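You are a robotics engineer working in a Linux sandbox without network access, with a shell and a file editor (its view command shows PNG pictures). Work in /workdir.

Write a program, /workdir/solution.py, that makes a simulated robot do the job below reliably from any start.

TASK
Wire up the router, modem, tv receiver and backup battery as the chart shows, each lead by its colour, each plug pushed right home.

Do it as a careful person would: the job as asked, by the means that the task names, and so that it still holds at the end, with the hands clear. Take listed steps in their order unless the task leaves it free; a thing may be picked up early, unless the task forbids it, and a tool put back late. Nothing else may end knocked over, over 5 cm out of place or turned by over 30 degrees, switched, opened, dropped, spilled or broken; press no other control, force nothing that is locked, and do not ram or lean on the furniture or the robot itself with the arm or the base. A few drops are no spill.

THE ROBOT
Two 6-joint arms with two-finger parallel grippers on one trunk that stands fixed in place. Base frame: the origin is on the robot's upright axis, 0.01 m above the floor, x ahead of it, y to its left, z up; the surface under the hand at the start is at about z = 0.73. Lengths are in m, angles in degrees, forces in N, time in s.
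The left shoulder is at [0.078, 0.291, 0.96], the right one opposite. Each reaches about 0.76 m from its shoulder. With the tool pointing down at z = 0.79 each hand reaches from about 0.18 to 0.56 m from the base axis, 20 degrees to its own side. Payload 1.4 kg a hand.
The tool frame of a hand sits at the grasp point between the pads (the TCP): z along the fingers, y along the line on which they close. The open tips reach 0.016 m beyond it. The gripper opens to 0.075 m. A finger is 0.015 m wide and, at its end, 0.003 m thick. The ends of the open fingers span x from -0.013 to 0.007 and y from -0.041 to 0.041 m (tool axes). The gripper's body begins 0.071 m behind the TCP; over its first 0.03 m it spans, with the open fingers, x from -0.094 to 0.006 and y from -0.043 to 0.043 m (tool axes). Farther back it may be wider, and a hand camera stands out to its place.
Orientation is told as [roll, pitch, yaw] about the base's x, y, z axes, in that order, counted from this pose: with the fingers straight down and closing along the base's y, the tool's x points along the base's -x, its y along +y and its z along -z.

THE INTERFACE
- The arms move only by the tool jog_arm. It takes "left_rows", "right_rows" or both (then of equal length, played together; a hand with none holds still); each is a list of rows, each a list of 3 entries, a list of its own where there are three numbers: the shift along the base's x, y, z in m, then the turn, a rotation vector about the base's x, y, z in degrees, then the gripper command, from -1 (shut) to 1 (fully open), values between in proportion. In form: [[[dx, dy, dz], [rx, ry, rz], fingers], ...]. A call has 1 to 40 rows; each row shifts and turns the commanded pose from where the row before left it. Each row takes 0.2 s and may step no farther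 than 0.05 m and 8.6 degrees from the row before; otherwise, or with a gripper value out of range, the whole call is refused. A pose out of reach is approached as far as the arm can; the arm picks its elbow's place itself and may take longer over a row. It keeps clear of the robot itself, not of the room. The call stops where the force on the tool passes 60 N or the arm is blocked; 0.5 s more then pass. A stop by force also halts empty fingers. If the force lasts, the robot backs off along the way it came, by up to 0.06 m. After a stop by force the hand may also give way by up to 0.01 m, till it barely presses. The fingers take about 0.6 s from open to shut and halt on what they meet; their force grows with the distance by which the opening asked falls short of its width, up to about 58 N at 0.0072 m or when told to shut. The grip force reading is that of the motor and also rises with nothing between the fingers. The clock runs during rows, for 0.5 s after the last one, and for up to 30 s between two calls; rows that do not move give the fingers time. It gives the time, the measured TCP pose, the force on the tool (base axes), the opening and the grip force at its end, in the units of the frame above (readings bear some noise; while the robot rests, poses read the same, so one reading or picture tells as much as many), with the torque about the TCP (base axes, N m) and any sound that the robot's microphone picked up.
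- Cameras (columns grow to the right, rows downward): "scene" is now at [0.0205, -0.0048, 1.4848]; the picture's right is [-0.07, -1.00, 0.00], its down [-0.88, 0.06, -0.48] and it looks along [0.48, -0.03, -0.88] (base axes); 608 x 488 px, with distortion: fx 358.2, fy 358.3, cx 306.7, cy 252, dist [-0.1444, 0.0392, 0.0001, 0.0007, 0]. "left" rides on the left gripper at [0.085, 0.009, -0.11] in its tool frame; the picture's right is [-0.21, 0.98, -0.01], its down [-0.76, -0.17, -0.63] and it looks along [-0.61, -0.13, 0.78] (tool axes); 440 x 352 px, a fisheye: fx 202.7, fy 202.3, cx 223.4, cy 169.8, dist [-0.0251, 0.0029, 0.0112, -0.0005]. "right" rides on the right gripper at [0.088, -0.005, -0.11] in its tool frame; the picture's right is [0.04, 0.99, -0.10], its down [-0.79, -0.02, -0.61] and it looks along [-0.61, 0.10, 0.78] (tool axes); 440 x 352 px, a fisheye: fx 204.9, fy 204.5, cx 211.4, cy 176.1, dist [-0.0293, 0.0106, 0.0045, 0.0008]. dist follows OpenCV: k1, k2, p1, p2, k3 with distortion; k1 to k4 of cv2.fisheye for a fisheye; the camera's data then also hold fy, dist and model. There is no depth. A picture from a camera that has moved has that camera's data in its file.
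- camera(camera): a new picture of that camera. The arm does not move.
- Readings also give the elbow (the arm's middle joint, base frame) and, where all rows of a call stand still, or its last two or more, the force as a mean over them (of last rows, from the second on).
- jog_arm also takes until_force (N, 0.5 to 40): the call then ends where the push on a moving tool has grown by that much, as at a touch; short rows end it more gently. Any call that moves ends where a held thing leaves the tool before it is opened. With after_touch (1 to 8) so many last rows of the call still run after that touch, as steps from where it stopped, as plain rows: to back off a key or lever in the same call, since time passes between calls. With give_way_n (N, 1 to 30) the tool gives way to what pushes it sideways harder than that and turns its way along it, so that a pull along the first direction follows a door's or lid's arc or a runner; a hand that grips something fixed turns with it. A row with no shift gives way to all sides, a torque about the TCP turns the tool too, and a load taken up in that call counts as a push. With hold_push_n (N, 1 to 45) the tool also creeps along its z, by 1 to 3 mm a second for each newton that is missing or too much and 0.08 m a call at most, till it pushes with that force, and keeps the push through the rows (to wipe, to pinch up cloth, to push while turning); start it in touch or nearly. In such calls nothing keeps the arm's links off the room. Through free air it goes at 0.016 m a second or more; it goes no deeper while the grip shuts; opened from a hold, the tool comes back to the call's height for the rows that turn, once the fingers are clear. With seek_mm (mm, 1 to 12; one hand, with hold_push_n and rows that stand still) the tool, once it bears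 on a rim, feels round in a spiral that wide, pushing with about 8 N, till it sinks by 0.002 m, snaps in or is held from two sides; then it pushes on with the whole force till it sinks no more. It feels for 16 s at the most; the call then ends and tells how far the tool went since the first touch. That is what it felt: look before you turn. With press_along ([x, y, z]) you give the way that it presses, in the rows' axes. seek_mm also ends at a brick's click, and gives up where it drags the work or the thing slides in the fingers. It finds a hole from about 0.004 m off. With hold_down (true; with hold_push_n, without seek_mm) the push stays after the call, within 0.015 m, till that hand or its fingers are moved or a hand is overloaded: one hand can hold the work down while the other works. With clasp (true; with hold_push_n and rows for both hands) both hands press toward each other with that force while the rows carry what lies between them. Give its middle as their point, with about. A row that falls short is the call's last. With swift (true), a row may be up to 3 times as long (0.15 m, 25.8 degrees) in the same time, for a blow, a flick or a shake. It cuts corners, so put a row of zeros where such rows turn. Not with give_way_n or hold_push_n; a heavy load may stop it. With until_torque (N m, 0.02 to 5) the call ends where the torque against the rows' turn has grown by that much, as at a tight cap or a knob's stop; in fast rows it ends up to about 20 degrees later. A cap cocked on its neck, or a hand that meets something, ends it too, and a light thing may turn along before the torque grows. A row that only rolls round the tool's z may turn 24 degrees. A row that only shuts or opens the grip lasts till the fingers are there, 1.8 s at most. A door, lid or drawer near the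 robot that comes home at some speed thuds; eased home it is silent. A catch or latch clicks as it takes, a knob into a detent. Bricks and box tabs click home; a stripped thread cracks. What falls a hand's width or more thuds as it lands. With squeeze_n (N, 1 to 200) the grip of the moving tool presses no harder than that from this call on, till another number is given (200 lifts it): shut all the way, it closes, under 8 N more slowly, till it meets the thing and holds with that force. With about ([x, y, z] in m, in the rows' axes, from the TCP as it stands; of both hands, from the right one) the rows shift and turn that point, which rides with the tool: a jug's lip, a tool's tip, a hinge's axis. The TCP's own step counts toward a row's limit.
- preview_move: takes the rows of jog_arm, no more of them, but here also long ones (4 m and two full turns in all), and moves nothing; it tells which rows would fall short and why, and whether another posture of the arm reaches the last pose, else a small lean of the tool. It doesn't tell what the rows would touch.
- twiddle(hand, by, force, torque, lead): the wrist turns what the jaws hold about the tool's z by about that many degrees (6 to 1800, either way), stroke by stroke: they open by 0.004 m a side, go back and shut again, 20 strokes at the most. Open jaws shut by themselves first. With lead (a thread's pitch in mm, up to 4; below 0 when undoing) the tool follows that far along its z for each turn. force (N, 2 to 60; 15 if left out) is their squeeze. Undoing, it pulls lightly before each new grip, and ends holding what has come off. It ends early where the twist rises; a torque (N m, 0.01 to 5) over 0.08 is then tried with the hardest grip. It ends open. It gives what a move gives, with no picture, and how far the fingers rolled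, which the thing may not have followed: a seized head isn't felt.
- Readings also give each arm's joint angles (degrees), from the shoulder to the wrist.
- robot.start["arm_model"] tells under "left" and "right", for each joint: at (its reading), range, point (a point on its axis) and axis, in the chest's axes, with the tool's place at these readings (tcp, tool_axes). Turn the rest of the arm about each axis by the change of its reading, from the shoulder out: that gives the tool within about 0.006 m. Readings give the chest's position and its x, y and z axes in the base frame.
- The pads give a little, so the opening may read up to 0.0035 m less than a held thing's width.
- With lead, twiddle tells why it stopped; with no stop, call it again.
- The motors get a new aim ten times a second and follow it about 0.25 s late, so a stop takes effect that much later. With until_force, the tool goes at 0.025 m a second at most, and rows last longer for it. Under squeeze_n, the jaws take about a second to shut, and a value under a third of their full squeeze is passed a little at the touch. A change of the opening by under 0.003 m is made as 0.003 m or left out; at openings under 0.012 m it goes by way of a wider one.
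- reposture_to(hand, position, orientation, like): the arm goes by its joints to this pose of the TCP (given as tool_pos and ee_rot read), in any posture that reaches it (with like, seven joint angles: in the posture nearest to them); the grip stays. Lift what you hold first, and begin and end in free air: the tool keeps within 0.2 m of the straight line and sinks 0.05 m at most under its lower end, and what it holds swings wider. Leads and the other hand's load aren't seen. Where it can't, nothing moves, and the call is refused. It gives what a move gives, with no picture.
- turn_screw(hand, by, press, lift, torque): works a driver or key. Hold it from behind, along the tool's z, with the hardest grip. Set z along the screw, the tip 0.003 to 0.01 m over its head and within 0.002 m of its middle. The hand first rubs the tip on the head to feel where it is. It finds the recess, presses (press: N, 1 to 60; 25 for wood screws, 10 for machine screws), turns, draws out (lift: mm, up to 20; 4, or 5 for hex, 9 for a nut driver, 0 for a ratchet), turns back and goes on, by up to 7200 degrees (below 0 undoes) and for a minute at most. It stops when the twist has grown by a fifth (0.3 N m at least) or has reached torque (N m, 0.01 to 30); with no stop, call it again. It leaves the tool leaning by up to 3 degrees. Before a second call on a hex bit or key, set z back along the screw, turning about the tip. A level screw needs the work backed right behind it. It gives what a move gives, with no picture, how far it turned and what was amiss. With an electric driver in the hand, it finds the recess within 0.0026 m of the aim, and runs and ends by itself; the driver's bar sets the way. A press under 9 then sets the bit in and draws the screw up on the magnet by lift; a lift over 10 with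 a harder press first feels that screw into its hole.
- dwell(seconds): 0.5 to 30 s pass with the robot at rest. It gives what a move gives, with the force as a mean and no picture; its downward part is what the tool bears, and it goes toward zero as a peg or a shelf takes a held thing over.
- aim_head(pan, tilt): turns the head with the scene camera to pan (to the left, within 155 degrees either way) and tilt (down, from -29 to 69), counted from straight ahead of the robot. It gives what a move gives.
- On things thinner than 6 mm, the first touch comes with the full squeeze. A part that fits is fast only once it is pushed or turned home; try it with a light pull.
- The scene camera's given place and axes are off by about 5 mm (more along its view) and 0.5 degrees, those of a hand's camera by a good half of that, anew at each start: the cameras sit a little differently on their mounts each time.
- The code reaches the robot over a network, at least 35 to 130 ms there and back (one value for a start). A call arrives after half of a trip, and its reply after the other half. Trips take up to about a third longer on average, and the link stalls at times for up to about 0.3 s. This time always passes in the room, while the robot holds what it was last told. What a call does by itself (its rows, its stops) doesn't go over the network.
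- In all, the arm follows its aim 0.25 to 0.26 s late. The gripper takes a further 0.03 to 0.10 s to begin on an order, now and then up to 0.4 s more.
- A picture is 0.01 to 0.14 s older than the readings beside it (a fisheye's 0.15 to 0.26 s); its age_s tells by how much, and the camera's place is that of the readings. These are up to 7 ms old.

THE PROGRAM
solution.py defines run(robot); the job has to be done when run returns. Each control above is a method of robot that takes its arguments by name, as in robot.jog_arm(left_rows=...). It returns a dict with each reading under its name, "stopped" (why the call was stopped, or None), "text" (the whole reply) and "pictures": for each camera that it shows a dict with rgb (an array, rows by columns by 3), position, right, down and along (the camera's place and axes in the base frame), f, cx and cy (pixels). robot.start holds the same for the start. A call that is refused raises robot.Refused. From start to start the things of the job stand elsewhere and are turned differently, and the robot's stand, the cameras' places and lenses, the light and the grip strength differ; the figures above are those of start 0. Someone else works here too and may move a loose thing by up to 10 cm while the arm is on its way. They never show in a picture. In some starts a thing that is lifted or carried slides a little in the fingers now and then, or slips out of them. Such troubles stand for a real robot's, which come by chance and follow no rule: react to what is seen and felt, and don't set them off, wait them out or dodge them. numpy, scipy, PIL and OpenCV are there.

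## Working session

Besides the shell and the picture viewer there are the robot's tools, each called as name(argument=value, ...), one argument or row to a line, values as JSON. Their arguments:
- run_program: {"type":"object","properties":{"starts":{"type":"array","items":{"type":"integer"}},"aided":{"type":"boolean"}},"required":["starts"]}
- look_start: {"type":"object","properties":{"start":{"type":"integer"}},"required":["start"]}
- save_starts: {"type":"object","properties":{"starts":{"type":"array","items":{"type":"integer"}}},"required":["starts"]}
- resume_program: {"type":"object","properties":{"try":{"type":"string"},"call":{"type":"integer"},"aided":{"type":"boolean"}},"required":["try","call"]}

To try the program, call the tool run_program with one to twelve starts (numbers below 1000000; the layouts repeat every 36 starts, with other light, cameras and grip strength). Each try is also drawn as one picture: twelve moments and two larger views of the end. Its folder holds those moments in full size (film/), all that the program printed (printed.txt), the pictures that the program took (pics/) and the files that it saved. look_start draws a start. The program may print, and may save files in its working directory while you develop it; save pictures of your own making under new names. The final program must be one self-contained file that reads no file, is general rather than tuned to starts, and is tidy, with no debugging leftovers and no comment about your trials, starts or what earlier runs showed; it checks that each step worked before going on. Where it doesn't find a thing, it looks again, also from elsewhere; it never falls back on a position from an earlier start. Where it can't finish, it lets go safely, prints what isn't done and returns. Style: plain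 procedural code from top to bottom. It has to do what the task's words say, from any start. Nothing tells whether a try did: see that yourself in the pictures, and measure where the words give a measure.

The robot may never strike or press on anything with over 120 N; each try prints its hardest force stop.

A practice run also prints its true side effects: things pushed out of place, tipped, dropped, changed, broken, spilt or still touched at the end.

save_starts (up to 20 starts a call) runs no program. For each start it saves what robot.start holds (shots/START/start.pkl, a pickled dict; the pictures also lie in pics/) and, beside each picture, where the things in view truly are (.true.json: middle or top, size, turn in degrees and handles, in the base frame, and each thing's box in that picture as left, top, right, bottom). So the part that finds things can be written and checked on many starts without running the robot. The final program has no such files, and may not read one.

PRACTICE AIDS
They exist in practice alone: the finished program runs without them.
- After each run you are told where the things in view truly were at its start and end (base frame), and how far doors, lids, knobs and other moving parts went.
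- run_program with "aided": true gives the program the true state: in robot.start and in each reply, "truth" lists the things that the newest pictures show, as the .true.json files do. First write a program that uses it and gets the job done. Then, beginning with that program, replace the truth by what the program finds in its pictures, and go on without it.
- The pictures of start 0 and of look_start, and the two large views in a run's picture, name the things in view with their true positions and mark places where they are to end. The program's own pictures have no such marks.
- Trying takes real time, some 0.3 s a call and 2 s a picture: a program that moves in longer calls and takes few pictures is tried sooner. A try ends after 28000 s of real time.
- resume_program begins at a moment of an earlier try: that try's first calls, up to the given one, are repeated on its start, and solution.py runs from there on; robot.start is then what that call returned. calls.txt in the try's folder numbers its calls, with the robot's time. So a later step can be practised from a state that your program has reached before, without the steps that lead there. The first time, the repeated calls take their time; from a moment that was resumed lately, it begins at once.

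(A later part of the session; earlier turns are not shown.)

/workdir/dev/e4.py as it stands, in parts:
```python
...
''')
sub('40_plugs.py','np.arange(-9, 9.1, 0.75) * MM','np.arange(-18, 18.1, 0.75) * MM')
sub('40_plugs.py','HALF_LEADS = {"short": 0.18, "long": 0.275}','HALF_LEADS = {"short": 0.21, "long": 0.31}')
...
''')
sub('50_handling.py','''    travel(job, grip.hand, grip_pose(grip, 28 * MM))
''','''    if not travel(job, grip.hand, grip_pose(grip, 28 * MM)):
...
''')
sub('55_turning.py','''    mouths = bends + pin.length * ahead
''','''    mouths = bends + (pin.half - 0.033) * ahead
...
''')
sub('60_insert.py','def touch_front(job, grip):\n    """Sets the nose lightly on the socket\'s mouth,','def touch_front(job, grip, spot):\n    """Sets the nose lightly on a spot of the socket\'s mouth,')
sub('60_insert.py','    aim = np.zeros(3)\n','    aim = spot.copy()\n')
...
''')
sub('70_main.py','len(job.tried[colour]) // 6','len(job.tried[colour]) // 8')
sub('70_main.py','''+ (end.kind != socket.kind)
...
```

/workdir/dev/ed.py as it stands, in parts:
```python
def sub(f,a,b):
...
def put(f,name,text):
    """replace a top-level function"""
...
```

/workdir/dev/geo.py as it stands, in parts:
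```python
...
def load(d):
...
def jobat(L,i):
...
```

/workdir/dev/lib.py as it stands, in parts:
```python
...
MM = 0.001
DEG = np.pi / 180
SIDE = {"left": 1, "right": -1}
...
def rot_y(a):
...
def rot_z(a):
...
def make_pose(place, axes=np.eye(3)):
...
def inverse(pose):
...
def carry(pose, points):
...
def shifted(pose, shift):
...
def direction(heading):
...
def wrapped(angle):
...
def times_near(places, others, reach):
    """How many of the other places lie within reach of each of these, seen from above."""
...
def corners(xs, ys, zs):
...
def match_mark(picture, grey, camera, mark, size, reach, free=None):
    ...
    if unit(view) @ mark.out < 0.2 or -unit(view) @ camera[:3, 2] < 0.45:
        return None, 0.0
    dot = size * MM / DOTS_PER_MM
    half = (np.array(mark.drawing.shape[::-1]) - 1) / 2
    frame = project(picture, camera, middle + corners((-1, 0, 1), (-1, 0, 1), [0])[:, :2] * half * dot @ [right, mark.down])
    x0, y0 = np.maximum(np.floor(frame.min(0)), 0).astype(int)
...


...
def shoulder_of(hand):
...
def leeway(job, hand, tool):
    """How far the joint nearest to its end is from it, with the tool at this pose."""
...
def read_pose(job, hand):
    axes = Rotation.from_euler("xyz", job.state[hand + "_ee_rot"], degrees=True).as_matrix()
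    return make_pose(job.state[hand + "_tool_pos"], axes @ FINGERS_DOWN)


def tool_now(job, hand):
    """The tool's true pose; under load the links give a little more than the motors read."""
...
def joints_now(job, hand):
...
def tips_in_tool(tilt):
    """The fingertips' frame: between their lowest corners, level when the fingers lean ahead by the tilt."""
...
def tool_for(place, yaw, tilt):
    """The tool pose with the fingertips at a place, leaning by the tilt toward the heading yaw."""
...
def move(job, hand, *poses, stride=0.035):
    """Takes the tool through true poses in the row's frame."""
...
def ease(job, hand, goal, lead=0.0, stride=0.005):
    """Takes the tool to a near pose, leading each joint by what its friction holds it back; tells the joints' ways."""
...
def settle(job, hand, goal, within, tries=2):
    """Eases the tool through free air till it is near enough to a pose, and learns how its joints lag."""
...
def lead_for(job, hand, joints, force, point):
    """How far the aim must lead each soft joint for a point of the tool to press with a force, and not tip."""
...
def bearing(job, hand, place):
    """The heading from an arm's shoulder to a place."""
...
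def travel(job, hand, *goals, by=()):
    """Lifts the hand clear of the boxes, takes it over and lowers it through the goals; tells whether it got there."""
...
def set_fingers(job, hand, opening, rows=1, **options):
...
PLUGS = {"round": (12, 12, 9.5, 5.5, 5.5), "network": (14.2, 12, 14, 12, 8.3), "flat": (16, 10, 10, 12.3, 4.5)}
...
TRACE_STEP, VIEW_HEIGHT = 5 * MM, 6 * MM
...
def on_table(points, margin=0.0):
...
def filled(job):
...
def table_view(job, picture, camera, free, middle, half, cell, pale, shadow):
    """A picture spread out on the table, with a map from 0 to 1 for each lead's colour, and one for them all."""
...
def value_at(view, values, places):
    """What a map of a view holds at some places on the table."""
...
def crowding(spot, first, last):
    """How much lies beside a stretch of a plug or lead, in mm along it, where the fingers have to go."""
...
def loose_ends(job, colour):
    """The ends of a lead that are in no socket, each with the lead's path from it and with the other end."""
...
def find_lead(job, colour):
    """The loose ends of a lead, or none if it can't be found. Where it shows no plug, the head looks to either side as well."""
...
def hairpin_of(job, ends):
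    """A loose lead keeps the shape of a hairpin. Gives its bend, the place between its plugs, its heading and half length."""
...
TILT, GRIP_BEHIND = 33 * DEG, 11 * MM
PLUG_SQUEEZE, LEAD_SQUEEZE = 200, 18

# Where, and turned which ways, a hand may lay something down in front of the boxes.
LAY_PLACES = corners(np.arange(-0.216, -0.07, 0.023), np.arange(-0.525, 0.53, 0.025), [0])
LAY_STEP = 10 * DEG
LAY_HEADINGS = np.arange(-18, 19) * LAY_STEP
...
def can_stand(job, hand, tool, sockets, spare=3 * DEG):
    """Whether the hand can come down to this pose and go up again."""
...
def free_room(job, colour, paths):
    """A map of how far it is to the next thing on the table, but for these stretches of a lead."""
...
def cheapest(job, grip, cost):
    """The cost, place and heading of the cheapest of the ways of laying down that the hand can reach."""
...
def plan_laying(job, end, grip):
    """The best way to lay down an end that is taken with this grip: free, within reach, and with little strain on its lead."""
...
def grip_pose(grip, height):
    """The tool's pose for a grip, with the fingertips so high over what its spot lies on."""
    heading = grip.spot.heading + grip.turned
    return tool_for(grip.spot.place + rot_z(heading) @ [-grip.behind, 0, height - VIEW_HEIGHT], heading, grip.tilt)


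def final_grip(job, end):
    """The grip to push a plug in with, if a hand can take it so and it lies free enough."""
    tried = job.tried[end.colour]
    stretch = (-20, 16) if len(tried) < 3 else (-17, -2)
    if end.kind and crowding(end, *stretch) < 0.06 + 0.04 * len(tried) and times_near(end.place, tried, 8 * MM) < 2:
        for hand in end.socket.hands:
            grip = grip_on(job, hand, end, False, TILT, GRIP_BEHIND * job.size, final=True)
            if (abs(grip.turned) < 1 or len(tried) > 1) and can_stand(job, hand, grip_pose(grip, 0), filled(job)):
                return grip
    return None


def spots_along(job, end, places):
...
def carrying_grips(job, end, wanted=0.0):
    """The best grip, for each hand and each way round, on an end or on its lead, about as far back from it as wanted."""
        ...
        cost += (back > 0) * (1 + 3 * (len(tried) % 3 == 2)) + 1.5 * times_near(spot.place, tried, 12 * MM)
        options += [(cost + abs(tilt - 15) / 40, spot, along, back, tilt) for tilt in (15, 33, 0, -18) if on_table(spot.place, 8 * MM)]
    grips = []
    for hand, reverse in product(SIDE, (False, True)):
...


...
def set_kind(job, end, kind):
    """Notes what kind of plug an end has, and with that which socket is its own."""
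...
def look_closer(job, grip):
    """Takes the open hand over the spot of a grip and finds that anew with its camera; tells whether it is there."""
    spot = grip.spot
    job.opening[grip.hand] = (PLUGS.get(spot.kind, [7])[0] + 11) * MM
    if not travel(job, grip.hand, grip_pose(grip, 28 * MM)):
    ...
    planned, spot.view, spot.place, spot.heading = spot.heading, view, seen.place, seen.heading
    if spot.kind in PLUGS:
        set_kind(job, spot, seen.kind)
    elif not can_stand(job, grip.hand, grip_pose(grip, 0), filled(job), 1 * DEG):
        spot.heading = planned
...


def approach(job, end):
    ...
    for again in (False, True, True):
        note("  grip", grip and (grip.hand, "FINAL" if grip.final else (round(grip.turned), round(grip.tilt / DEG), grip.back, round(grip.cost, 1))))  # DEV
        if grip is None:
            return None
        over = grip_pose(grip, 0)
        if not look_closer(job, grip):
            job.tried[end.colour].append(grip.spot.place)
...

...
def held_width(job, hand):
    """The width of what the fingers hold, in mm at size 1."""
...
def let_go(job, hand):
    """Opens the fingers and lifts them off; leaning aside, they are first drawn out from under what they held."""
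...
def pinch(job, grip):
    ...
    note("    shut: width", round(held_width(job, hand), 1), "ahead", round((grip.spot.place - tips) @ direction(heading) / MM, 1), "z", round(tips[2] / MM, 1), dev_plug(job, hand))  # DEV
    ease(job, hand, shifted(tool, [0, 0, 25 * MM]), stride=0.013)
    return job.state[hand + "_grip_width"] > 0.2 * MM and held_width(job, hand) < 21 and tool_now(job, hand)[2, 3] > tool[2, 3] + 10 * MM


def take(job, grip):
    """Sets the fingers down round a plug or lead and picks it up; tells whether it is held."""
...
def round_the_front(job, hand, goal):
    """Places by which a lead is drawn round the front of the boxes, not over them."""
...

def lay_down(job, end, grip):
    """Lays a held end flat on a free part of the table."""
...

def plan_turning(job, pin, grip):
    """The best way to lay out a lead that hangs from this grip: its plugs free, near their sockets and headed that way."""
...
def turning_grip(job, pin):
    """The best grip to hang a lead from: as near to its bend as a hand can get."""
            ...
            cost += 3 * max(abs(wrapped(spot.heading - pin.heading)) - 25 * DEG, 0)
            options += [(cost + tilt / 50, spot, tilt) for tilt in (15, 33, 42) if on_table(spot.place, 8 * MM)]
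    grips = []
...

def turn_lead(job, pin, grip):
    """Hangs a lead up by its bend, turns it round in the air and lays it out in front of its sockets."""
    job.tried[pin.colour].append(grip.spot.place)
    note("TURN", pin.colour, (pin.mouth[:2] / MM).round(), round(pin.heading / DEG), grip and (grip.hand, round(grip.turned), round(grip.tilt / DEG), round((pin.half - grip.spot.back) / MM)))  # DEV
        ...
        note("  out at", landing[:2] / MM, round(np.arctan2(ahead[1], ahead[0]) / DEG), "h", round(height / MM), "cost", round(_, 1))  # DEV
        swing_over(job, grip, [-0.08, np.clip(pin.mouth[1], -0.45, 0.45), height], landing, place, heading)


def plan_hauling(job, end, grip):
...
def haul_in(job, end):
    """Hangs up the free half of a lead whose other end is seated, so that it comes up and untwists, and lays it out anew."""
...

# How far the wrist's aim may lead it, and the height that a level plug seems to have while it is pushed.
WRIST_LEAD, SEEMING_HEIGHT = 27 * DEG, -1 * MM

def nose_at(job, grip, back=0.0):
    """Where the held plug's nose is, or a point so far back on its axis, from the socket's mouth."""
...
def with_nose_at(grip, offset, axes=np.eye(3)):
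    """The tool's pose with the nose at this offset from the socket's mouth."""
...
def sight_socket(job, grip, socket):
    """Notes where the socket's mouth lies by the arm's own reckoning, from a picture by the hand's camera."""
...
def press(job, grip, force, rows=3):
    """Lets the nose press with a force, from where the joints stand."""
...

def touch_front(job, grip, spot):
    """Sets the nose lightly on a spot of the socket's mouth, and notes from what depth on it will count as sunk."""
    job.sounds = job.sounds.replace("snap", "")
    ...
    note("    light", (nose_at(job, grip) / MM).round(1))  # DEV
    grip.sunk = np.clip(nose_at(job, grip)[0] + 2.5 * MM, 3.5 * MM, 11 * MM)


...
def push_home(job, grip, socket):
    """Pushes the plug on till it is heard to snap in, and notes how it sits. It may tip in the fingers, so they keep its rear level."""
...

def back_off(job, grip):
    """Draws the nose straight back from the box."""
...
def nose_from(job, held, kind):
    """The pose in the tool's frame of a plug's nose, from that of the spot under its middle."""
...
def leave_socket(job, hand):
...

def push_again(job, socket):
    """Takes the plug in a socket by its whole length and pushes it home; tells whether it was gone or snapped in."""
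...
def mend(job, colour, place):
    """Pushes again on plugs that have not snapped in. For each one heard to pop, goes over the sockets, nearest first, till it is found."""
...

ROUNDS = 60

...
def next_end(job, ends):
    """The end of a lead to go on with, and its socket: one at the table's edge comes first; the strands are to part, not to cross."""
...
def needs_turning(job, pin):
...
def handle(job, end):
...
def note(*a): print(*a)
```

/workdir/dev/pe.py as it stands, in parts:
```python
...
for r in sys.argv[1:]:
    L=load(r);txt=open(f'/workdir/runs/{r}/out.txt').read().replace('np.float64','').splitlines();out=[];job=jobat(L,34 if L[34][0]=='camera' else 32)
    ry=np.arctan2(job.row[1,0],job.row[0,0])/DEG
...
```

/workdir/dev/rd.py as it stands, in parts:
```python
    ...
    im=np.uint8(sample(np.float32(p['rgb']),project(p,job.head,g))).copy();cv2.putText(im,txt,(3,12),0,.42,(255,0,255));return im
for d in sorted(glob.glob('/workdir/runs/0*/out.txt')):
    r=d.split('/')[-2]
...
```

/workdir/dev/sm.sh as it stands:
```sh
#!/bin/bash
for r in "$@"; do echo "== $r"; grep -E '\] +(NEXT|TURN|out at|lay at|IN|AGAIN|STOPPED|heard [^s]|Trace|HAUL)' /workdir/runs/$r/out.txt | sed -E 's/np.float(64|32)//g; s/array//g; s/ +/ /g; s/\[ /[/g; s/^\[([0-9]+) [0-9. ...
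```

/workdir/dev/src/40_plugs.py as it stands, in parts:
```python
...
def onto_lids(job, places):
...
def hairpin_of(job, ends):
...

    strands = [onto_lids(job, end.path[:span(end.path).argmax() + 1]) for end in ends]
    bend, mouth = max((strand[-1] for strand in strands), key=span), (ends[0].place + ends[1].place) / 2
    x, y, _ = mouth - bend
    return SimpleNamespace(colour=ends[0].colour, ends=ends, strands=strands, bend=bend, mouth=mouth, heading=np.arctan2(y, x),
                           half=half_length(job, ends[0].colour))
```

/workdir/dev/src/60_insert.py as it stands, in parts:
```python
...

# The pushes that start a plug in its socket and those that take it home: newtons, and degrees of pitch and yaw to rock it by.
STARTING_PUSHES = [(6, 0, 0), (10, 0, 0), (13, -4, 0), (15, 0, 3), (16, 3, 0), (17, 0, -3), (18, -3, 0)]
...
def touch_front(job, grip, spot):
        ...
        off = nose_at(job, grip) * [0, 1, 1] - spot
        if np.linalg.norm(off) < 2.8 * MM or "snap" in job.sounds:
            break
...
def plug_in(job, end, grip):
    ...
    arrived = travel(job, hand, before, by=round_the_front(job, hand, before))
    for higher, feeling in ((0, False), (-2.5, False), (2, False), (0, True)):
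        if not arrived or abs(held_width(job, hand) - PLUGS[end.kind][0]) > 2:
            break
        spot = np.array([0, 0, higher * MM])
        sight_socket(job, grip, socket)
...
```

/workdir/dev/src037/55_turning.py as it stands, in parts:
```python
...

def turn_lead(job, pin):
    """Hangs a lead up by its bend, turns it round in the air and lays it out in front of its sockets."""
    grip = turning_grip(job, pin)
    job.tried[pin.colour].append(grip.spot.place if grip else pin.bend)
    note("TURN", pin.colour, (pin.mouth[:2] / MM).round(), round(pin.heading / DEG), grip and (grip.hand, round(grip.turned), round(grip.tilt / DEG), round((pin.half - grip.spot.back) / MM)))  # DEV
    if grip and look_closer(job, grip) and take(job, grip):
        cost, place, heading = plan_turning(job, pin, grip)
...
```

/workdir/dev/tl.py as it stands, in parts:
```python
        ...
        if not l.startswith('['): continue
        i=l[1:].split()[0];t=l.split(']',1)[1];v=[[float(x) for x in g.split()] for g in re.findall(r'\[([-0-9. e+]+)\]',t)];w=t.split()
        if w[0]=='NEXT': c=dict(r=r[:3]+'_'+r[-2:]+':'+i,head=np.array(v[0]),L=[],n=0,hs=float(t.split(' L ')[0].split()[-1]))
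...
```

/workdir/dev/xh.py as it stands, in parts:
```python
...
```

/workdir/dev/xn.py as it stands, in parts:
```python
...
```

View /tmp/m.png

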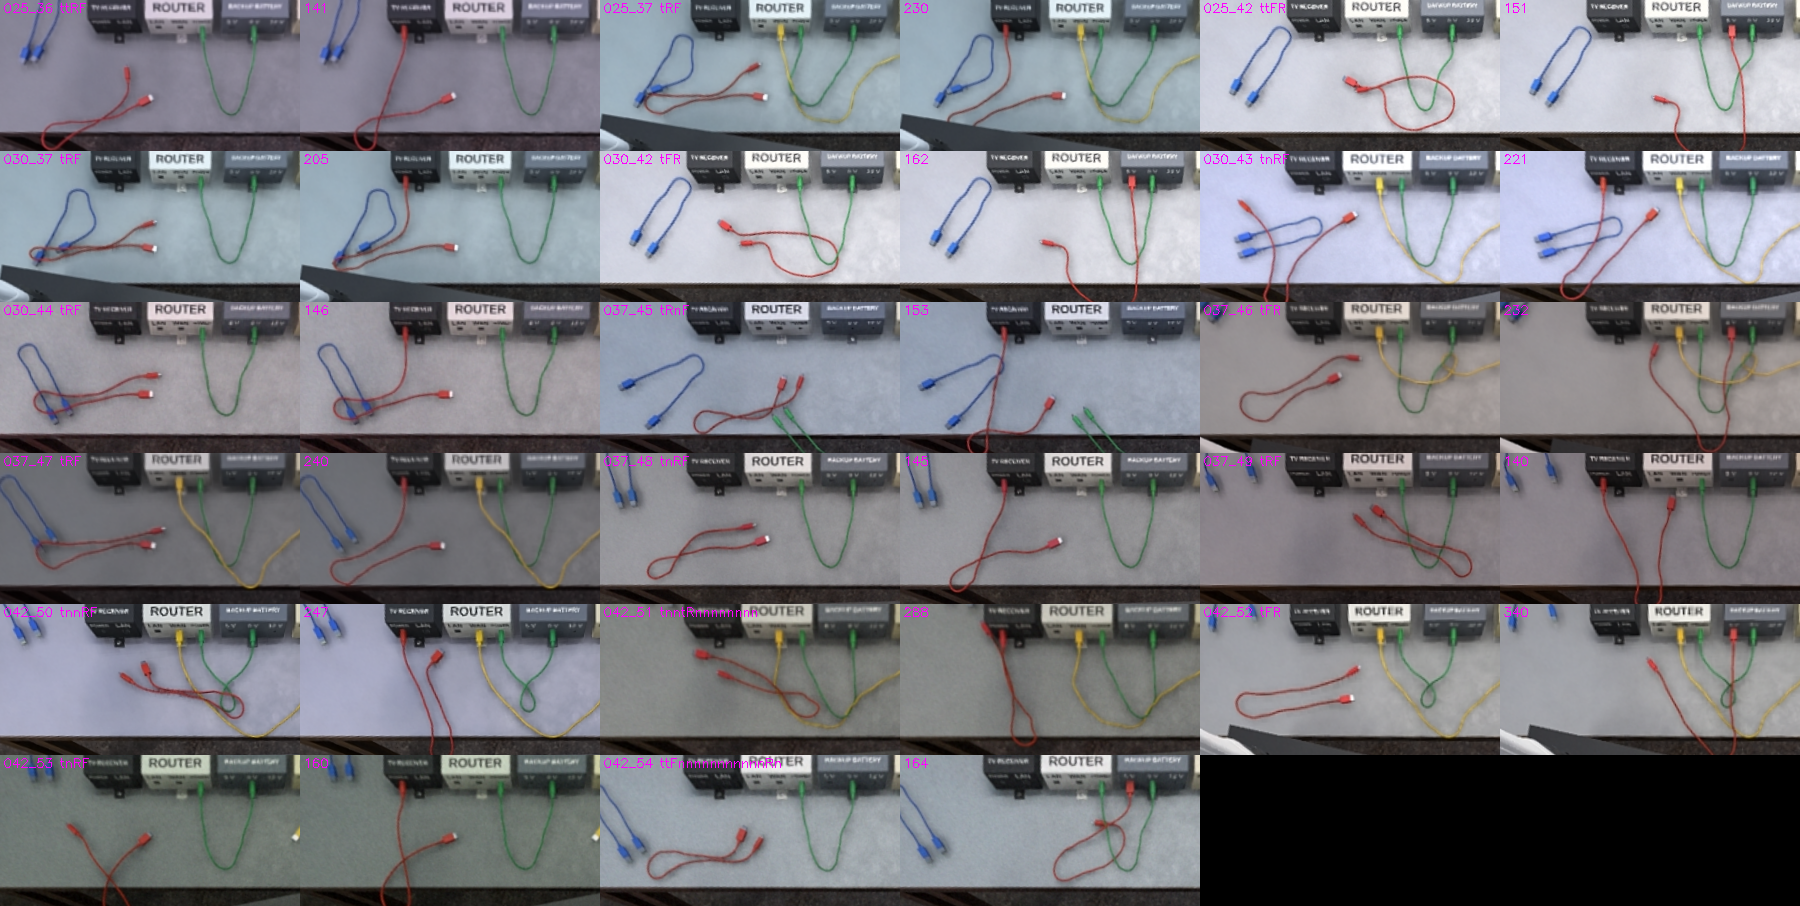

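```bash
cd /workdir/dev; export OMP_NUM_THREADS=1; cp -r src src042; python3 - <<'E'
from ed import *
H='50_handling.py';T='55_turning.py';I='60_insert.py';M='70_main.py'
sub(H,'''PLUG_SQUEEZE, LEAD_SQUEEZE = 200, 18
''','''PLUG_SQUEEZE, LEAD_SQUEEZE = 200, 18

# Tilts, in degrees, for moving things about. Fingers that lean far would pinch a lead with their very corners.
PLUG_TILTS, LEAD_TILTS = (15, 33, 0, -18, 45, 55), (15, 24, 0, -18)
''')
put(H,'grip_on','''
def grip_on(job, hand, spot, reverse, tilt, behind, back=0.0, final=False, askew=0.0):
    """A grip on a plug, or on its lead so far back from it, with the hand heading its way or the reverse, or short of that by askew."""
    twist = spot.heading - bearing(job, hand, spot.place)
    return SimpleNamespace(hand=hand, spot=spot, turned=wrapped(twist + reverse * np.pi) - twist, tilt=tilt, behind=behind,
                           back=back, final=final, askew=-np.sign(wrapped(twist)) * askew)
''')
sub(H,"height - VIEW_HEIGHT], heading, grip.tilt)","height - VIEW_HEIGHT], heading + grip.askew, grip.tilt)")
put(H,'final_grip','''
def final_grip(job, end):
    """The grip to push a plug in with, if a hand can take it so and it lies free enough. Fingers that shut askew turn it their way."""
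    tried = job.tried[end.colour]
    stretch = (-20, 16) if len(tried) < 3 else (-17, -2)
    if end.kind and crowding(end, *stretch) < 0.06 + 0.04 * len(tried) and times_near(end.place, tried, 8 * MM) < 2:
        for askew, hand in product((0, 12, 20, 28)[:len(tried) + 1], end.socket.hands):
            grip = grip_on(job, hand, end, False, TILT, GRIP_BEHIND * job.size, final=True, askew=askew * DEG)
            if (abs(grip.turned) < 1 or len(tried) > 1) and can_stand(job, hand, grip_pose(grip, 0), filled(job)):
                return grip
    return None
''')
sub(H,'''        options += [(cost + abs(tilt - 15) / 40, spot, along, back, tilt) for tilt in (15, 33, 0, -18) if on_table(spot.place, 8 * MM)]
''','''        if on_table(spot.place, 8 * MM):
            options += [(cost + abs(tilt - 15) / 40, spot, along, back, tilt) for tilt in (LEAD_TILTS if back else PLUG_TILTS)]
''')
sub(H,"(PLUGS.get(spot.kind, [7])[0] + 11) * MM","(PLUGS.get(spot.kind, [7])[0] + 11 + 28 * abs(grip.askew)) * MM")
sub(H,'''        over = grip_pose(grip, 0)
''','''        over, planned = grip_pose(grip, 0), grip.spot.heading
''')
sub(H,'''            return None
        better =''','''            return None
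        if again and abs(grip.spot.heading - planned) > 20 * DEG:
            grip.spot.heading = (grip.spot.heading + planned) / 2
        better =''')
sub(H,'"FINAL" if grip.final','f"FINAL {grip.askew / DEG:.0f}" if grip.final')
sub(H,'''    ease(job, hand, shifted(tool, [0, 0, 25 * MM]), stride=0.013)
    return job.state[hand + "_grip_width"] > 0.2 * MM and held_width(job, hand) < 21 and tool_now(job, hand)[2, 3] > tool[2, 3] + 10 * MM
''','''    for lift in (25 * MM, 40 * MM):
        ease(job, hand, shifted(tool, [0, 0, lift]), stride=0.013)
        if tool_now(job, hand)[2, 3] > tool[2, 3] + 10 * MM:
            return job.state[hand + "_grip_width"] > 0.2 * MM and held_width(job, hand) < 21
    return False
''')
put(H,'lay_down','''
def lay_down(job, grip, place, heading):
    """Lays what is held flat on the table, with the hand at this heading."""
    note("  lay at", place[:2] / MM, "from", round(grip.spot.heading / DEG), "to", round((heading - grip.turned) / DEG))  # DEV
    goal = make_pose(place, rot_z(heading)) @ inverse(grip.held)
    travel(job, grip.hand, *(shifted(goal, [0, 0, z * MM]) for z in (30, 20, 8, 2, -2)), by=round_the_front(job, grip.hand, goal))
    note("    laid", dev_plug(job, grip.hand))  # DEV
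    let_go(job, grip.hand)
''')
sub(M,"lay_down(job, end, grip)","lay_down(job, grip, *plan_laying(job, end, grip)[1:])")
sub(T,"options += [(cost + tilt / 50, spot, tilt) for tilt in (15, 33, 42) if","options += [(cost + tilt / 20, spot, tilt) for tilt in LEAD_TILTS[:2] if")
sub(T,'''def plan_turning(''','''def stretch_to(job, places):
    """How far out from the nearer shoulder some places lie."""
    return np.min([np.linalg.norm((carry(job.row, places) - shoulder_of(hand))[..., :2], axis=-1) for hand in SIDE], axis=0)


def plan_fetching(job, pin, grip):
    """The best way to lay down an end of a far lead, so that the lead's bend follows into easy reach."""
    shifts = LAY_PLACES - grip.spot.place * [1, 1, 0]
    mouths, free = pin.mouth + shifts, free_room(job, pin.colour, [end.path for end in pin.ends])
    cost = 30 * np.maximum(stretch_to(job, pin.bend + 0.8 * shifts) - 0.5, 0) + 60 * np.maximum(-0.18 - mouths[:, 0], 0)
    cost += 10 * abs(shifts @ direction(pin.heading + np.pi / 2)) + 1.5 * np.clip(1 - value_at(job.scene, free, mouths) / 0.04, 0, 1) ** 2
    return cheapest(job, grip, cost[:, None] + 2 * abs(wrapped(LAY_HEADINGS - grip.spot.heading - grip.turned)))


def fetch(job, pin):
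    """Draws a lead nearer by one of its ends if its bend lies too far out; tells whether that was tried."""
    tried = job.tried[pin.colour]
    if stretch_to(job, pin.bend) < 0.59 or max(end.place[0] for end in pin.ends) < -0.12 or len(tried) % 4 == 3:
        return False
    grips = [grip for end in pin.ends for grip in carrying_grips(job, end)]
    grip = min(grips, default=None, key=lambda grip: grip.cost + plan_fetching(job, pin, grip)[0])
    note("FETCH", pin.colour, (pin.mouth[:2] / MM).round(), round(pin.heading / DEG), round(stretch_to(job, pin.bend), 2), grip and (grip.hand, round(grip.turned), round(grip.tilt / DEG), grip.back))  # DEV
    if grip:
        tried.append(grip.spot.place)
        if look_closer(job, grip) and take(job, grip):
            lay_down(job, grip, *plan_fetching(job, pin, grip)[1:])
    return grip is not None


def plan_turning(''')
# set_kind needs a socket
sub(H,'''    if spot.kind in PLUGS:
        set_kind(job, spot, seen.kind)
    elif not can_stand(''','''    spot.kind = seen.kind
    if spot.kind not in PLUGS and not can_stand(''')
sub(H,'''        if again and abs(''','''        if grip.spot is end:
            set_kind(job, end, end.kind)
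        if again and abs(''')
# insertion
sub(I,"    grip.sunk = np.clip(nose_at(job, grip)[0] + 2.5 * MM, 3.5 * MM, 11 * MM)\n",'''    grip.sunk = max(nose_at(job, grip)[0] + 2.5 * MM, 3.5 * MM)


def find_front(job, grip, spot):
    """Touches the box's front. A plug that meets it late lay with its rear lifted by its lead, and is held nose down."""
    touch_front(job, grip, spot)
    late = nose_at(job, grip)[0] - SEEMING_DEPTH
    if late > 3.5 * MM and "snap" not in job.sounds:
        grip.nose = grip.nose @ make_pose([-late, 0, -0.15 * late], rot_y(min(0.9 * late / MM, 8) * DEG))
        touch_front(job, grip, spot)
''')
sub(I,"        touch_front(job, grip, spot)\n        if start_plug","        find_front(job, grip, spot)\n        if start_plug")
sub(I,'''# How far the wrist's aim may lead it, and the height that a level plug seems to have while it is pushed.
WRIST_LEAD, SEEMING_HEIGHT = 27 * DEG, -1 * MM''','''# How far the wrist's aim may lead it; the depth that a nose seems to have on the box's front, and a level plug's height when pushed.
WRIST_LEAD, SEEMING_DEPTH, SEEMING_HEIGHT = 27 * DEG, 5.5 * MM, -1 * MM''')
put(I,'push_again','''
def grip_seated(job, socket, hand):
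    """Takes the plug in a socket by its whole length, and notes whether there is one."""
    spare = leeway(job, hand, tool_for(socket.place - [0.02, 0, 0.015], 0, TILT)) - WRIST_LEAD
    held = tips_in_tool(TILT + np.clip(spare, 0, 9 * DEG)) @ make_pose([7 * MM, 0, 9 * MM])
    grip = SimpleNamespace(hand=hand, nose=nose_from(job, held, socket.kind), mouth=make_pose(socket.place), bears=10)
    home = np.array([PLUGS[socket.kind][2] * job.size * MM, 0, 0])
    job.opening[hand] = 0.028
    travel(job, hand, with_nose_at(grip, home + [-6 * MM, 0, 29 * MM]))
    sight_socket(job, grip, socket)
    settle(job, hand, with_nose_at(grip, home), 1.5 * MM, 3)
    set_fingers(job, hand, 0, 3, squeeze_n=PLUG_SQUEEZE)
    socket.filled = held_width(job, hand) > 9
    return grip


def push_again(job, socket):
    """Pushes the plug in a socket home; tells whether it was gone or snapped in."""
    grip = grip_seated(job, socket, socket.hands[socket.pushes % len(socket.hands)])
    socket.pushes += 1
    job.sounds = job.sounds.replace("snap", "")
    changed = not socket.filled or push_home(job, grip, socket)
    socket.home = socket.filled and (socket.home or changed)
    note("  AGAIN", socket.name, socket.filled, changed)  # DEV
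    leave_socket(job, grip.hand)
    return changed


def pull_out(job, socket):
    """Draws the plug straight out of a socket and lays it on the table in front."""
    grip = grip_seated(job, socket, socket.hands[0])
    if socket.filled and back_off(job, grip, range(6, 27, 3)):
        move(job, grip.hand, *(tool_for([x, socket.place[1], z], 0, TILT) for x, z in ((-0.06, 0.02), (-0.08, 0.003))))
        socket.filled, job.sounds = False, job.sounds.replace("pop", "", 1)
    socket.home &= socket.filled
    note("  PULLED", socket.name, not socket.filled)  # DEV
    leave_socket(job, grip.hand)
''')
put(I,'back_off','''
def back_off(job, grip, pulls=(0, 4, 8)):
    """Draws the nose straight back from the box, pulling ever harder; tells whether it came free."""
    press(job, grip, [1, 0, 0])
    for force in pulls:
        goal = with_nose_at(grip, nose_at(job, grip) * [0, 1, 1] - [8 * MM, 0, 0])
        ease(job, grip.hand, goal, lead_for(job, grip.hand, joints_now(job, grip.hand), [-force, 0, 0], grip.nose[:3, 3]))
        note("      pull", force, (nose_at(job, grip) / MM).round(1), dev_plug(job, grip.hand))  # DEV
        if nose_at(job, grip)[0] < -2 * MM:
            return True
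    press(job, grip, [0, 0, 0])
    return False
''')
put(M,'work_on','''
def lay_out(job, ends):
    """Fetches a loose lead or turns it round, if it needs that; tells whether either was tried."""
    pin = hairpin_of(job, ends)
    return needs_turning(job, pin) and (fetch(job, pin) or turn_lead(job, pin))


def work_on(job, colour):
    """Does the next thing that a lead needs, and sees to any plug that has not snapped in or has come loose."""
    ends, tried = find_lead(job, colour), job.tried[colour]
    if not ends:
        job.lost.add(colour)
        return
    if len(ends) == 1 or not lay_out(job, ends):
        end = next_end(job, ends)
        note("NEXT", end.colour, end.kind, (end.place[:2] / MM).round(), round(end.heading / DEG), round(end.score, 2), "L", len(end.path), "to", end.socket.name, len(job.tried[end.colour]))  # DEV
        if end.other.seated and (end.hangs or len(tried) % 10 == 4):
            haul_in(job, end)
        elif end.other.seated and len(tried) % 10 == 8:
            tried.append(end.other.place)
            pull_out(job, next(socket for socket in filled(job) if socket.colour == colour))
        else:
            handle(job, end)
    mend(job, colour, ends[0].place)
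''')
sub(T,'''def turn_lead(job, pin, grip):
    """Hangs a lead up by its bend, turns it round in the air and lays it out in front of its sockets."""
''','''def turn_lead(job, pin):
    """Hangs a lead up by its bend, turns it round in the air and lays it out in front of its sockets; tells whether that was tried."""
    grip = turning_grip(job, pin)
    if grip is None:
        return False
''')
sub(T,"height], landing, place, heading)\n","height], landing, place, heading)\n    return True\n")
sub(M,"ROUNDS = 60","ROUNDS = 90")
E
sed -i 's/(NEXT|TURN|/(NEXT|FETCH|PULLED|TURN|/; s#/>|TURN|HAUL/#/>|TURN|HAUL|FETCH/#' sm.sh
python3 build.py; cat > tf.py <<'E'
from lib import *
import lib
from geo import *
import sys
for a in sys.argv[1:]:
    r,i=a.split(':');i=int(i);L=load(r[:3]+'_start'+r[4:]);job=jobat(L,i);job.reach={}
    p=L[i][2]['pictures']['scene'];c=[l.split()[3] for l in open(f'/workdir/runs/{r[:3]}_start{r[4:]}/out.txt') if l.startswith(f'[{i} ')][0]
    job.scene=table_view(job,p,job.head,np.ones(p['rgb'].shape[:2],bool),(0.02,0,VIEW_HEIGHT),(0.26,0.6),2*MM,0.06,0.2)
    pin=hairpin_of(job,loose_ends(job,c))
    def lc(job,g): print('   ',g.spot.place/MM,plan_fetching(job,pin,g));return False
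    lib.look_closer=lc
    print(a,c,round(stretch_to(job,pin.bend),2))
    if not fetch(job,pin):
        g=turning_grip(job,pin);print('    turn',g and (g.tilt/DEG,pin.half-g.spot.back))
E
grep -hE "TURN.*, (33|42), " /workdir/runs/0{30,37,42}*/out.txt -H | sed -E 's#/workdir/runs/(...)_start([0-9]+)/out.txt:\[([0-9]+) .*#\1_\2:\3#' | tr '\n' ' ' > /tmp/far.txt; python3 tf.py $(cat /tmp/far.txt) | sed -E 's/np.float64//g; s/array//g; s/ +/ /g; s/([0-9]\.[0-9]{2})[0-9]+/\1/g' | awk '/^0/{printf "\n"}{printf "%s ",$0}'
```

```text
030_37:299 black 0.66 FETCH black [ 8. -531.] 158 0.66 ('right', -3, 15, 0.0)  [ 34. -506. 6.] ((0.16), ([-0.14, -0.42, 0. ]), (-1.04)) 
030_37:310 black 0.65 FETCH black [ 8. -531.] 159 0.65 ('right', -3, 15, 0.0)  [ -18. -556. 6.] ((0.19), ([-0.19, -0.47, 0. ]), (-0.52)) 
030_42:117 red 0.64 FETCH red [-74. 249.] 177 0.64 ('left', -3, 15, 0.0)  [-92. 212. 6.] ((2.06), ([-0.19, 0.22, 0. ]), (0.52)) 
030_42:188 yellow 0.73 FETCH yellow [ -48. -344.] -173 0.73 ('right', -3, 15, 0.0)  [ -58. -326. 6.] ((4.03), ([-0.19, -0.35 , 0. ]), (0.52)) 
030_42:200 yellow 0.73 FETCH yellow [ -56. -346.] -173 0.73 ('right', -3, 15, 0.0)  [ -52. -364. 6.] ((3.98), ([-0.17 , -0.37, 0. ]), (0.34)) 
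030_42:213 yellow 0.73 FETCH yellow [ -58. -347.] -173 0.73 ('right', -3, 15, 0.0)  [ -56. -366. 6.] ((4.20), ([-0.17 , -0.37, 0. ]), (0.52)) 
030_42:418 black 0.73 FETCH black [ 60. -434.] 175 0.73 ('right', -3, 15, 0.0)  [ 54. -414. 6.] ((1.39), ([-0.19, -0.4 , 0. ]), (-0.17)) 
030_42:431 black 0.72 FETCH black [ 56. -434.] 174 0.72 ('right', -3, 15, 0.0)  [ 52. -414. 6.] ((1.46), ([-0.19, -0.37, 0. ]), (-0.17)) 
030_43:162 red 0.6  turn (24.0, 0.04) 
030_44:173 yellow 0.6 FETCH yellow [-106. -290.] 162 0.6 ('right', -3, 15, 0.0)  [ -94. -252. 6.] ((1.28), ([-0.17 , -0.22, 0. ]), (-0.17)) 
037_45:411 black 0.57  turn (24.0, 0.04) 
037_46:115 yellow 0.72 FETCH yellow [-113. -200.] 171 0.72 ('right', -3, 15, 0.0)  [-124. -266. 6.] ((5.22), ([-0.19, -0.25 , 0. ]), (-0.34)) 
037_46:319 blue 0.63 FETCH blue [ 60. 498.] 142 0.63 ('left', -9, 15, 0.0)  [ 48. 482. 6.] ((0.91), ([-0.14, 0.52, 0. ]), (-0.69)) 
037_47:194 red 0.65 FETCH red [-112. 264.] -162 0.65 ('left', -3, 15, 0.0)  [-88. 188. 6.] ((3.20), ([-0.14, 0.17, 0. ]), (0.87)) 
037_47:483 blue 0.59  turn (24.0, 0.04) 
037_48:173 yellow 1.08 FETCH yellow [ 4. -403.] -174 1.08 ('right', -3, 15, 0.0)  [ 18. -440. 6.] ((13.32), ([-0.17 , -0.47, 0. ]), (0.34)) 
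037_48:330 blue 0.61 FETCH blue [-28. 457.] -169 0.61 ('left', -3, 15, 0.03)  [ 3.63 444.69 6. ] ((0.12), ([-0.14, 0.42, 0. ]), (0.17)) 
037_48:341 blue 0.6 FETCH blue [-28. 458.] -171 0.6 ('left', -3, 15, 0.03)  [ 3.63 444.69 6. ] ((0.14), ([-0.14, 0.42, 0. ]), (0.17)) 
037_49:165 yellow 0.61  turn (24.0, 0.04) 
037_49:389 blue 0.72 FETCH blue [ 21. 443.] -165 0.72 ('left', -3, 15, 0.0)  [ 34. 396. 6.] ((1.91), ([-0.17 , 0.32, 0. ]), (0.34)) 
037_49:401 blue 0.72 FETCH blue [ 21. 455.] -180 0.72 ('left', -3, 15, 0.0)  [ 16. 488. 6.] ((2.34), ([-0.19, 0.47, 0. ]), (0.17)) 
042_50:355 blue 0.66 FETCH blue [ 16. 454.] -154 0.66 ('left', -3, 15, 0.0)  [ 24. 436. 6.] ((0.25), ([-0.14, 0.35 , 0. ]), (0.34)) 
042_51:178 red 0.65 FETCH red [-105. 398.] -160 0.65 ('left', -3, 15, 0.0)  [-96. 380. 6.] ((2.62), ([-0.17, 0.35, 0. ]), (0.52)) 
042_51:381 blue 1.25 FETCH blue [102. 378.] -180 1.25 ('left', -3, 15, 0.0)  [ 96. 352. 6.] ((16.19), ([-0.19, 0.35 , 0. ]), (0.0)) 
042_51:394 blue 0.73 FETCH blue [ 97. 380.] -179 0.73 ('left', -3, 33, 0.0)  [ 96. 352. 6.] ((0.86), ([-0.17, 0.35, 0. ]), (0.0)) 
042_51:407 blue 0.73 FETCH blue [ 93. 381.] 179 0.73 ('left', -3, 33, 0.0)  [ 94. 352. 6.] ((0.78), ([-0.17, 0.35, 0. ]), (-0.17)) 
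042_51:419 blue 0.73  turn (24.0, 0.18) 
042_52:159 yellow 0.63  turn (24.0, 0.07) 
042_52:465 blue 0.63 FETCH blue [ 45. 441.] -170 0.63 ('left', -3, 15, 0.0)  [ 58. 392. 6.] ((0.29), ([-0.10, 0.35 , 0. ]), (0.17)) 
042_53:404 blue 0.71 FETCH blue [ 39. 420.] -174 0.71 ('left', -3, 15, 0.0)  [ 40. 400. 6.] ((1.62), ([-0.17 , 0.37, 0. ]), (0.0)) 
042_53:415 blue 0.71 FETCH blue [ 39. 420.] -176 0.71 ('left', -3, 15, 0.0)  [ 40. 400. 6.] ((1.59), ([-0.17 , 0.37, 0. ]), (0.0)) 
042_54:464 blue 0.59  turn (24.0, 0.04) 
```

```bash
cd /workdir/dev; export OMP_NUM_THREADS=1; python3 - <<'E'
from ed import *
P='40_plugs.py';T='55_turning.py'
sub(P,'''    strands = [onto_lids(job, end.path[:span(end.path).argmax() + 1]) for end in ends]
''','''    half = half_length(job, ends[0].colour)
    strands = [onto_lids(job, end.path[:span(end.path[:round(1.3 * half / TRACE_STEP)]).argmax() + 1]) for end in ends]
''')
sub(P,'''heading=np.arctan2(y, x),
                           half=half_length(job, ends[0].colour))''','''heading=np.arctan2(y, x), half=half)''')
sub(T,"pin.bend) < 0.59","pin.bend) < 0.615")
E
echo NR=8 > xn.py; python3 build.py dev xh.py xn.py 042_start51:372
```

```text
(no output)
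```

resume_program(
  try="042_start51",
  call=372,
  aided=true,
)

```text
start 51: the program ran to its end; ended at 1150 s after 225 calls; force stops 0; side effects: none; picture: runs/046_start51/film.png
truly, at the start (base frame, m): blue lead middle [0.711, 0.378, 0.739]; blue network plug middle [0.597, 0.362, 0.743], turned 91.0 degrees; blue network plug middle [0.612, 0.413, 0.743], turned 84.0 degrees; red lead middle [0.548, 0.471, 0.739]; red round plug middle [0.408, 0.406, 0.743], turned 114.0 degrees; red flat plug middle [0.392, 0.442, 0.742], turned 112.0 degrees; green lead middle [0.374, -0.029, 0.739]; green round plug middle [0.302, 0.062, 0.743], turned 18.0 degrees; green round plug middle [0.412, 0.092, 0.743], turned -9.0 degrees; black lead middle [0.444, -0.498, 0.739]; black round plug middle [0.352, -0.444, 0.743], turned 49.0 degrees; black round plug middle [0.378, -0.414, 0.743], turned 49.0 degrees; yellow lead middle [0.504, -0.324, 0.739]; yellow network plug middle [0.361, -0.248, 0.743], turned 59.0 degrees; yellow network plug middle [0.382, -0.214, 0.743], turned 59.0 degrees
truly, at the end (base frame, m): blue lead middle [0.369, 0.191, 0.754]; blue network plug middle [0.477, 0.226, 0.765], turned -94.0 degrees; blue network plug middle [0.472, 0.156, 0.766], turned -94.0 degrees; red lead middle [0.407, 0.374, 0.758]; red round plug middle [0.476, 0.281, 0.766], turned 87.0 degrees; red flat plug middle [0.462, 0.223, 0.746], turned 27.0 degrees; green lead middle [0.352, -0.016, 0.752]; green round plug middle [0.462, 0.051, 0.766], turned -93.0 degrees; green round plug middle [0.454, -0.065, 0.765], turned -94.0 degrees; black lead middle [0.444, -0.498, 0.739]; black round plug middle [0.352, -0.444, 0.743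], turned 49.0 degrees; black round plug middle [0.378, -0.414, 0.743], turned 49.0 degrees; yellow lead middle [0.338, -0.025, 0.748]; yellow network plug middle [0.468, 0.105, 0.766], turned -95.0 degrees; yellow network plug middle [0.444, -0.242, 0.766], turned -95.0 degrees
```

```bash
cd /workdir/dev; ./sm.sh 046_start51; python3 ins.py 046_start51
```

```text
== 046_start51

2 red flat [-36 202] -74 0.76 L 107 >BATT.5 V 7
16 FETCH blue [102 378] -179 0.83 ('left', -3, 15, 0.0); lay [-170 325] from 186 to 190
34 TURN blue [-89 412] 136 ('left', -3, 15, 60); out [-60 296] 58 h 283 c 2.4
49 blue net [-88 192] 74 0.49 L 75 >ROUT.LAN 2
59 blue net [-56 210] 39 0.75 L 70 >ROUT.LAN 3; lay [-124 150] from 51 to 0
72 TURN blue [-80 142] -14 ('left', -6, 15, 90); out [-60 46] -76 h 307 c 2.2
86 blue net [-118 212] -59 0.71 L 80 >ROUT.LAN 5; IN
180 blue net [-58 190] -16 0.81 L 75 >RECE.LAN 0; IN
046_start51
94 blue w14.3 a11.3 t91 | L[6,0,0] P18,-3,0[5,0,-1] | L[5,1,-3] P18,-3,0[4,1,-5] | L[6,0,4] P18,-3,0[5,0,1] | L[7,1,1] f30[8,4,0] P15,0,0[19,4,-2] R[19,0,-1] IN True
195 blue w14.1 a13.1 t91 | L[4,0,0] P18,-3,0[3,-2,-3] | L[6,2,-3] P10,1,0[17,3,-2] R[18,2,-2] IN True
```

```bash
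cd /workdir/dev; export OMP_NUM_THREADS=1; cat > ny.py <<'E'
from lib import *
from geo import *
import glob,re,sys
np.set_printoptions(precision=1,suppress=True,linewidth=200)
A=[]
def tp(e,h,col):
    P=[t for t in e[2].get('truth',[]) if 'plug' in t['name'] and col in t['name']]
    return min(P,key=lambda t:np.linalg.norm(np.subtract(t['centre'],e[2][h+'_tool_pos'])),default=None)
for d in sorted(glob.glob('/workdir/runs/0*/out.txt')):
    r=d.split('/')[-2]
    if r[:3] not in sys.argv[1:]: continue
    L=load(r);li=[]
    for l in open(d):
        if not l.startswith('['): continue
        i=int(l[1:].split()[0]);t=l.split(']',1)[1];v=[[float(x) for x in g.split()] for g in re.findall(r'\[([-0-9. e+]+)\]',t)];w=t.split()
        if w[0]=='NEXT': li=[];hd=float(t.split(']')[1].split()[0])
        if w[0]=='light': li.append((i,v[0]))
        if w[0]=='IN' and w[1]=='True':
            k=w.index('off');col,kind,h=w[k-3:k];f=tp(L[i],h,col)
            if not f: continue
            row=jobat(L,max(j for j in range(i) if L[j][0]=='camera')).row
            for n,(j,s) in enumerate(li):
                p=tp(L[j],h,col)
                if not p: continue
                o=(np.subtract(p['centre'],f['centre'])@row[:3,:3])/MM;dy=(p['yaw']-f['yaw']+90)%180-90;ln=13+PLUGS[kind][2]
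                if abs(o[1])>15: continue
                A.append((r[:3]+'_'+r[-2:],j,kind[:3],h[0],n,n==len(li)-1,np.array([o[1]+ln*np.sin(dy*DEG),o[2]+ln*np.sin((p['tilt']-f['tilt'])*DEG),s[1],s[2],dy,hd])))
for k in('rou','net','fla'):
    for h in 'lr':
        M=np.array([a[-1] for a in A if a[2]==k and a[3]==h and a[4]==0])
        if len(M): print(k,h,len(M),'true',M[:,:2].mean(0),M[:,:2].std(0),'true-seem',(M[:,:2]-M[:,2:4]).mean(0),(M[:,:2]-M[:,2:4]).std(0),'yaw',M[:,4].mean().round(1),M[:,4].std().round(1))
for a in A:
    if not a[5] or a[4]: print(*a[:6],a[-1][:5])
for k in('rou','net','fla'): print(k,'in',sorted(round(a[-1][0],1) for a in A if a[2]==k and a[5] and not a[4] and abs(a[-1][0])>1.5).__repr__().replace('np.float64',''))
pickle.dump(A,open('/tmp/ny.pkl','wb'))
E
python3 ny.py 030 037 042 046
```

```text
rou l 28 true [0.1 0.6] [1.  1.2] true-seem [-0.4  0.3] [1.2 1.2] yaw 0.4 1.1
rou r 36 true [0.4 1.5] [1.4 1.3] true-seem [0.7 0.9] [1.2 0.7] yaw -0.7 1.9
net l 35 true [-0.4  1.6] [1.2 1.9] true-seem [-0.5  0.3] [1.1 1.2] yaw -0.1 0.5
net r 20 true [-0.1  1.9] [0.9 1.6] true-seem [0.4 1. ] [0.8 0.7] yaw -0.2 0.5
fla l 13 true [0.3 0.6] [0.5 1.3] true-seem [-0.8  0.3] [0.5 0.5] yaw 0.2 0.5
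030_37 445 rou r 0 False [ 3.4  2.2  0.6 -0.5  0. ]
030_37 460 rou r 1 True [ 0.3  4.2 -2.4  0.5  0. ]
030_42 344 net l 0 False [ 1.7 -2.   1.2 -1.4  0. ]
030_42 360 net l 1 False [ 3.2 -1.5  1.9 -0.9  1. ]
030_42 406 net l 2 True [-0.3 -2.5 -1.1 -2.2  0. ]
037_47 520 net l 0 False [-2.   0.1  0.   0.1  0. ]
037_47 536 net l 1 True [-0.9  2.1  1.6  1.5  0. ]
042_52 220 net l 0 False [-2.4  2.5 -0.1  1.4  0. ]
042_52 235 net l 1 False [-2.9 -1.  -0.2 -0.7 -1. ]
042_52 249 net l 2 False [-3.4  5.  -0.6  3.8  0. ]
042_52 263 net l 3 True [-2.4  1.5  1.4  1.   0. ]
042_54 390 rou r 0 False [4.  2.2 1.  1.2 0. ]
042_54 403 rou r 1 False [ 3.1 -0.8  0.9 -1.4  0. ]
042_54 418 rou r 2 False [ 3.1  5.8 -0.1  5.1  0. ]
042_54 434 rou r 3 True [ 3.1  2.2 -0.2  2.3  0. ]
042_54 495 net l 0 False [-3.7  0.5 -0.6  0.6 -1. ]
042_54 510 net l 1 False [-3.2 -1.  -0.7 -0.9  0. ]
042_54 526 net l 2 False [-2.2  4.   1.   3.8  0. ]
042_54 540 net l 3 True [-2.2  2.   1.2  2.2  0. ]
046_51 98 net l 0 False [-2.   0.5  0.4 -0.   0. ]
046_51 111 net l 1 False [-2.  -1.5  0.6 -3.3  0. ]
046_51 127 net l 2 False [-3.   4.5 -0.2  3.9  0. ]
046_51 140 net l 3 True [0.1 2.5 1.3 1.4 0. ]
046_51 200 net l 0 False [-2.   0.5  0.  -0.5  0. ]
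046_51 216 net l 1 True [ 0.2 -1.5  2.1 -3.   0. ]
rou in [(-3.5), (1.5), (1.6), (1.6), (1.8), (1.8), (2.4), (2.8), (3.4)]
net in [(-2.2), (-2.0), (-1.8), (-1.8), (1.6), (1.6)]
fla in []
```

```bash
cd /workdir/dev; export OMP_NUM_THREADS=1; python3 - <<'E'
from ed import *
I='60_insert.py'
sub(I,'''    for higher, feeling in ((0, False), (-2.5, False), (2, False), (0, True)):
''','''    for outward, higher, feeling in AIMS:
''')
sub(I,"spot = np.array([0, 0, higher * MM])","spot = np.array([0, outward * SIDE[hand], higher]) * MM")
sub(I,'''# The pushes that start''','''# The spots to try, in mm from the socket's middle toward the hand's own side and upward, and whether to feel round from there.
AIMS = [(0.6, -0.3, False), (3, -0.5, False), (-1.8, 0, False), (1.5, -3, False), (0.6, 2.5, False), (0.6, 0, True)]

# The pushes that start''')
sub(I,"if np.linalg.norm(off) < 2.8 * MM or","if abs(off[1]) < 1.3 * MM and abs(off[2]) < 2.6 * MM or")
E
grep -h ' touch ' /workdir/runs/04[26]*/out.txt | sed -E 's/.*touch \[//; s/\]//' | python3 -c "
import sys,numpy as np
A=np.array([[float(x) for x in l.split()] for l in sys.stdin]);print(len(A),A.mean(0),A.std(0),(abs(A[:,1])>1.3).mean())"; W=150 ./show.sh 046_start51 2 86 'laid|down:'; rm -f /tmp/m.png; python3 hs.py 046_start51 0-230
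```

```text
72 [ 3.96388889 -0.04166667 -0.29861111] [1.97935915 0.77634292 1.59665388] 0.08333333333333333
2 NEXT red flat [-36.0 202.] -74 0.76 L 107 to BACKUP BATTERY 5 V 7
2 grip ('left', 'FINAL 0')
4 see flat [-36.8 189.3] -39 score 0.65 crowd 0.24
4 grip ('left', (0, 45, 0.0, (2.1)))
6 see flat [-23.3 185.5] -44 score 0.55 crowd 0.53
10 shut: width 0.9 ahead -0.2 z -0.5 F[4.3 -2.3 -7.0 ] w0.0 T[0.444, 0.222, 0.747] 23.0 68
16 FETCH blue [102.0 378.] -179 0.83 ('left', -3, 15, 0.0)
18 see network [98.2 350.5] -174 score 0.89 crowd 0.0
27 shut: width 14.1 ahead 8.3 z -5.3 F[1.7 0.1 -5.1] w13.7 T[0.597, 0.359, 0.743] 92.0 90
28 lay at [-170.0 325.] from 186 to 190
34 TURN blue [-89.0 412.] 136 ('left', -3, 15, 60)
36 see lead [8.2 348.3] 118 score 0.96 crowd 0.01
41 shut: width 3.9 ahead 8.0 z -3.3 F[1.6 0.3 -5.6] w3.2 T[0.476, 0.281, 0.766] 88.0 89
42 out at [-60.0 296.85] 58 h 283 cost 2.4
49 NEXT blue network [-88.0 192.] 74 0.49 L 75 to ROUTER LAN 2
49 grip ('left', (0, 15, 0.0, (2.5)))
51 see network [-78.2 210.0 ] 83 score 0.68 crowd 0.49
59 NEXT blue network [-56.0 210.] 39 0.75 L 70 to ROUTER LAN 3
59 grip ('left', (0, 15, 0.06, (2.8)))
61 see lead [-104.1 174.4] 51 score 1.0 crowd 0.34
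65 shut: width 4.5 ahead 6.5 z -0.2 F[1.4 -0.1 -8.1] w3.8 T[0.398, 0.233, 0.744] -26.0 94
66 lay at [-124.0 150.] from 51 to 0
72 TURN blue [-80.0 142.] -14 ('left', -6, 15, 90)
74 see lead [-185.6 168.1] -8 score 0.99 crowd 0.0
78 shut: width 3.7 ahead 1.0 z 1.2 F[2.6 -1.2 -15.2] w2.9 T[0.399, 0.18, 0.743] -81.0 90
79 out at [-60.0 46.71] -76 h 307 cost 2.2
86 NEXT blue network [-118.0 212.] -59 0.71 L 80 to ROUTER LAN 5
86 grip ('left', 'FINAL 0')
```

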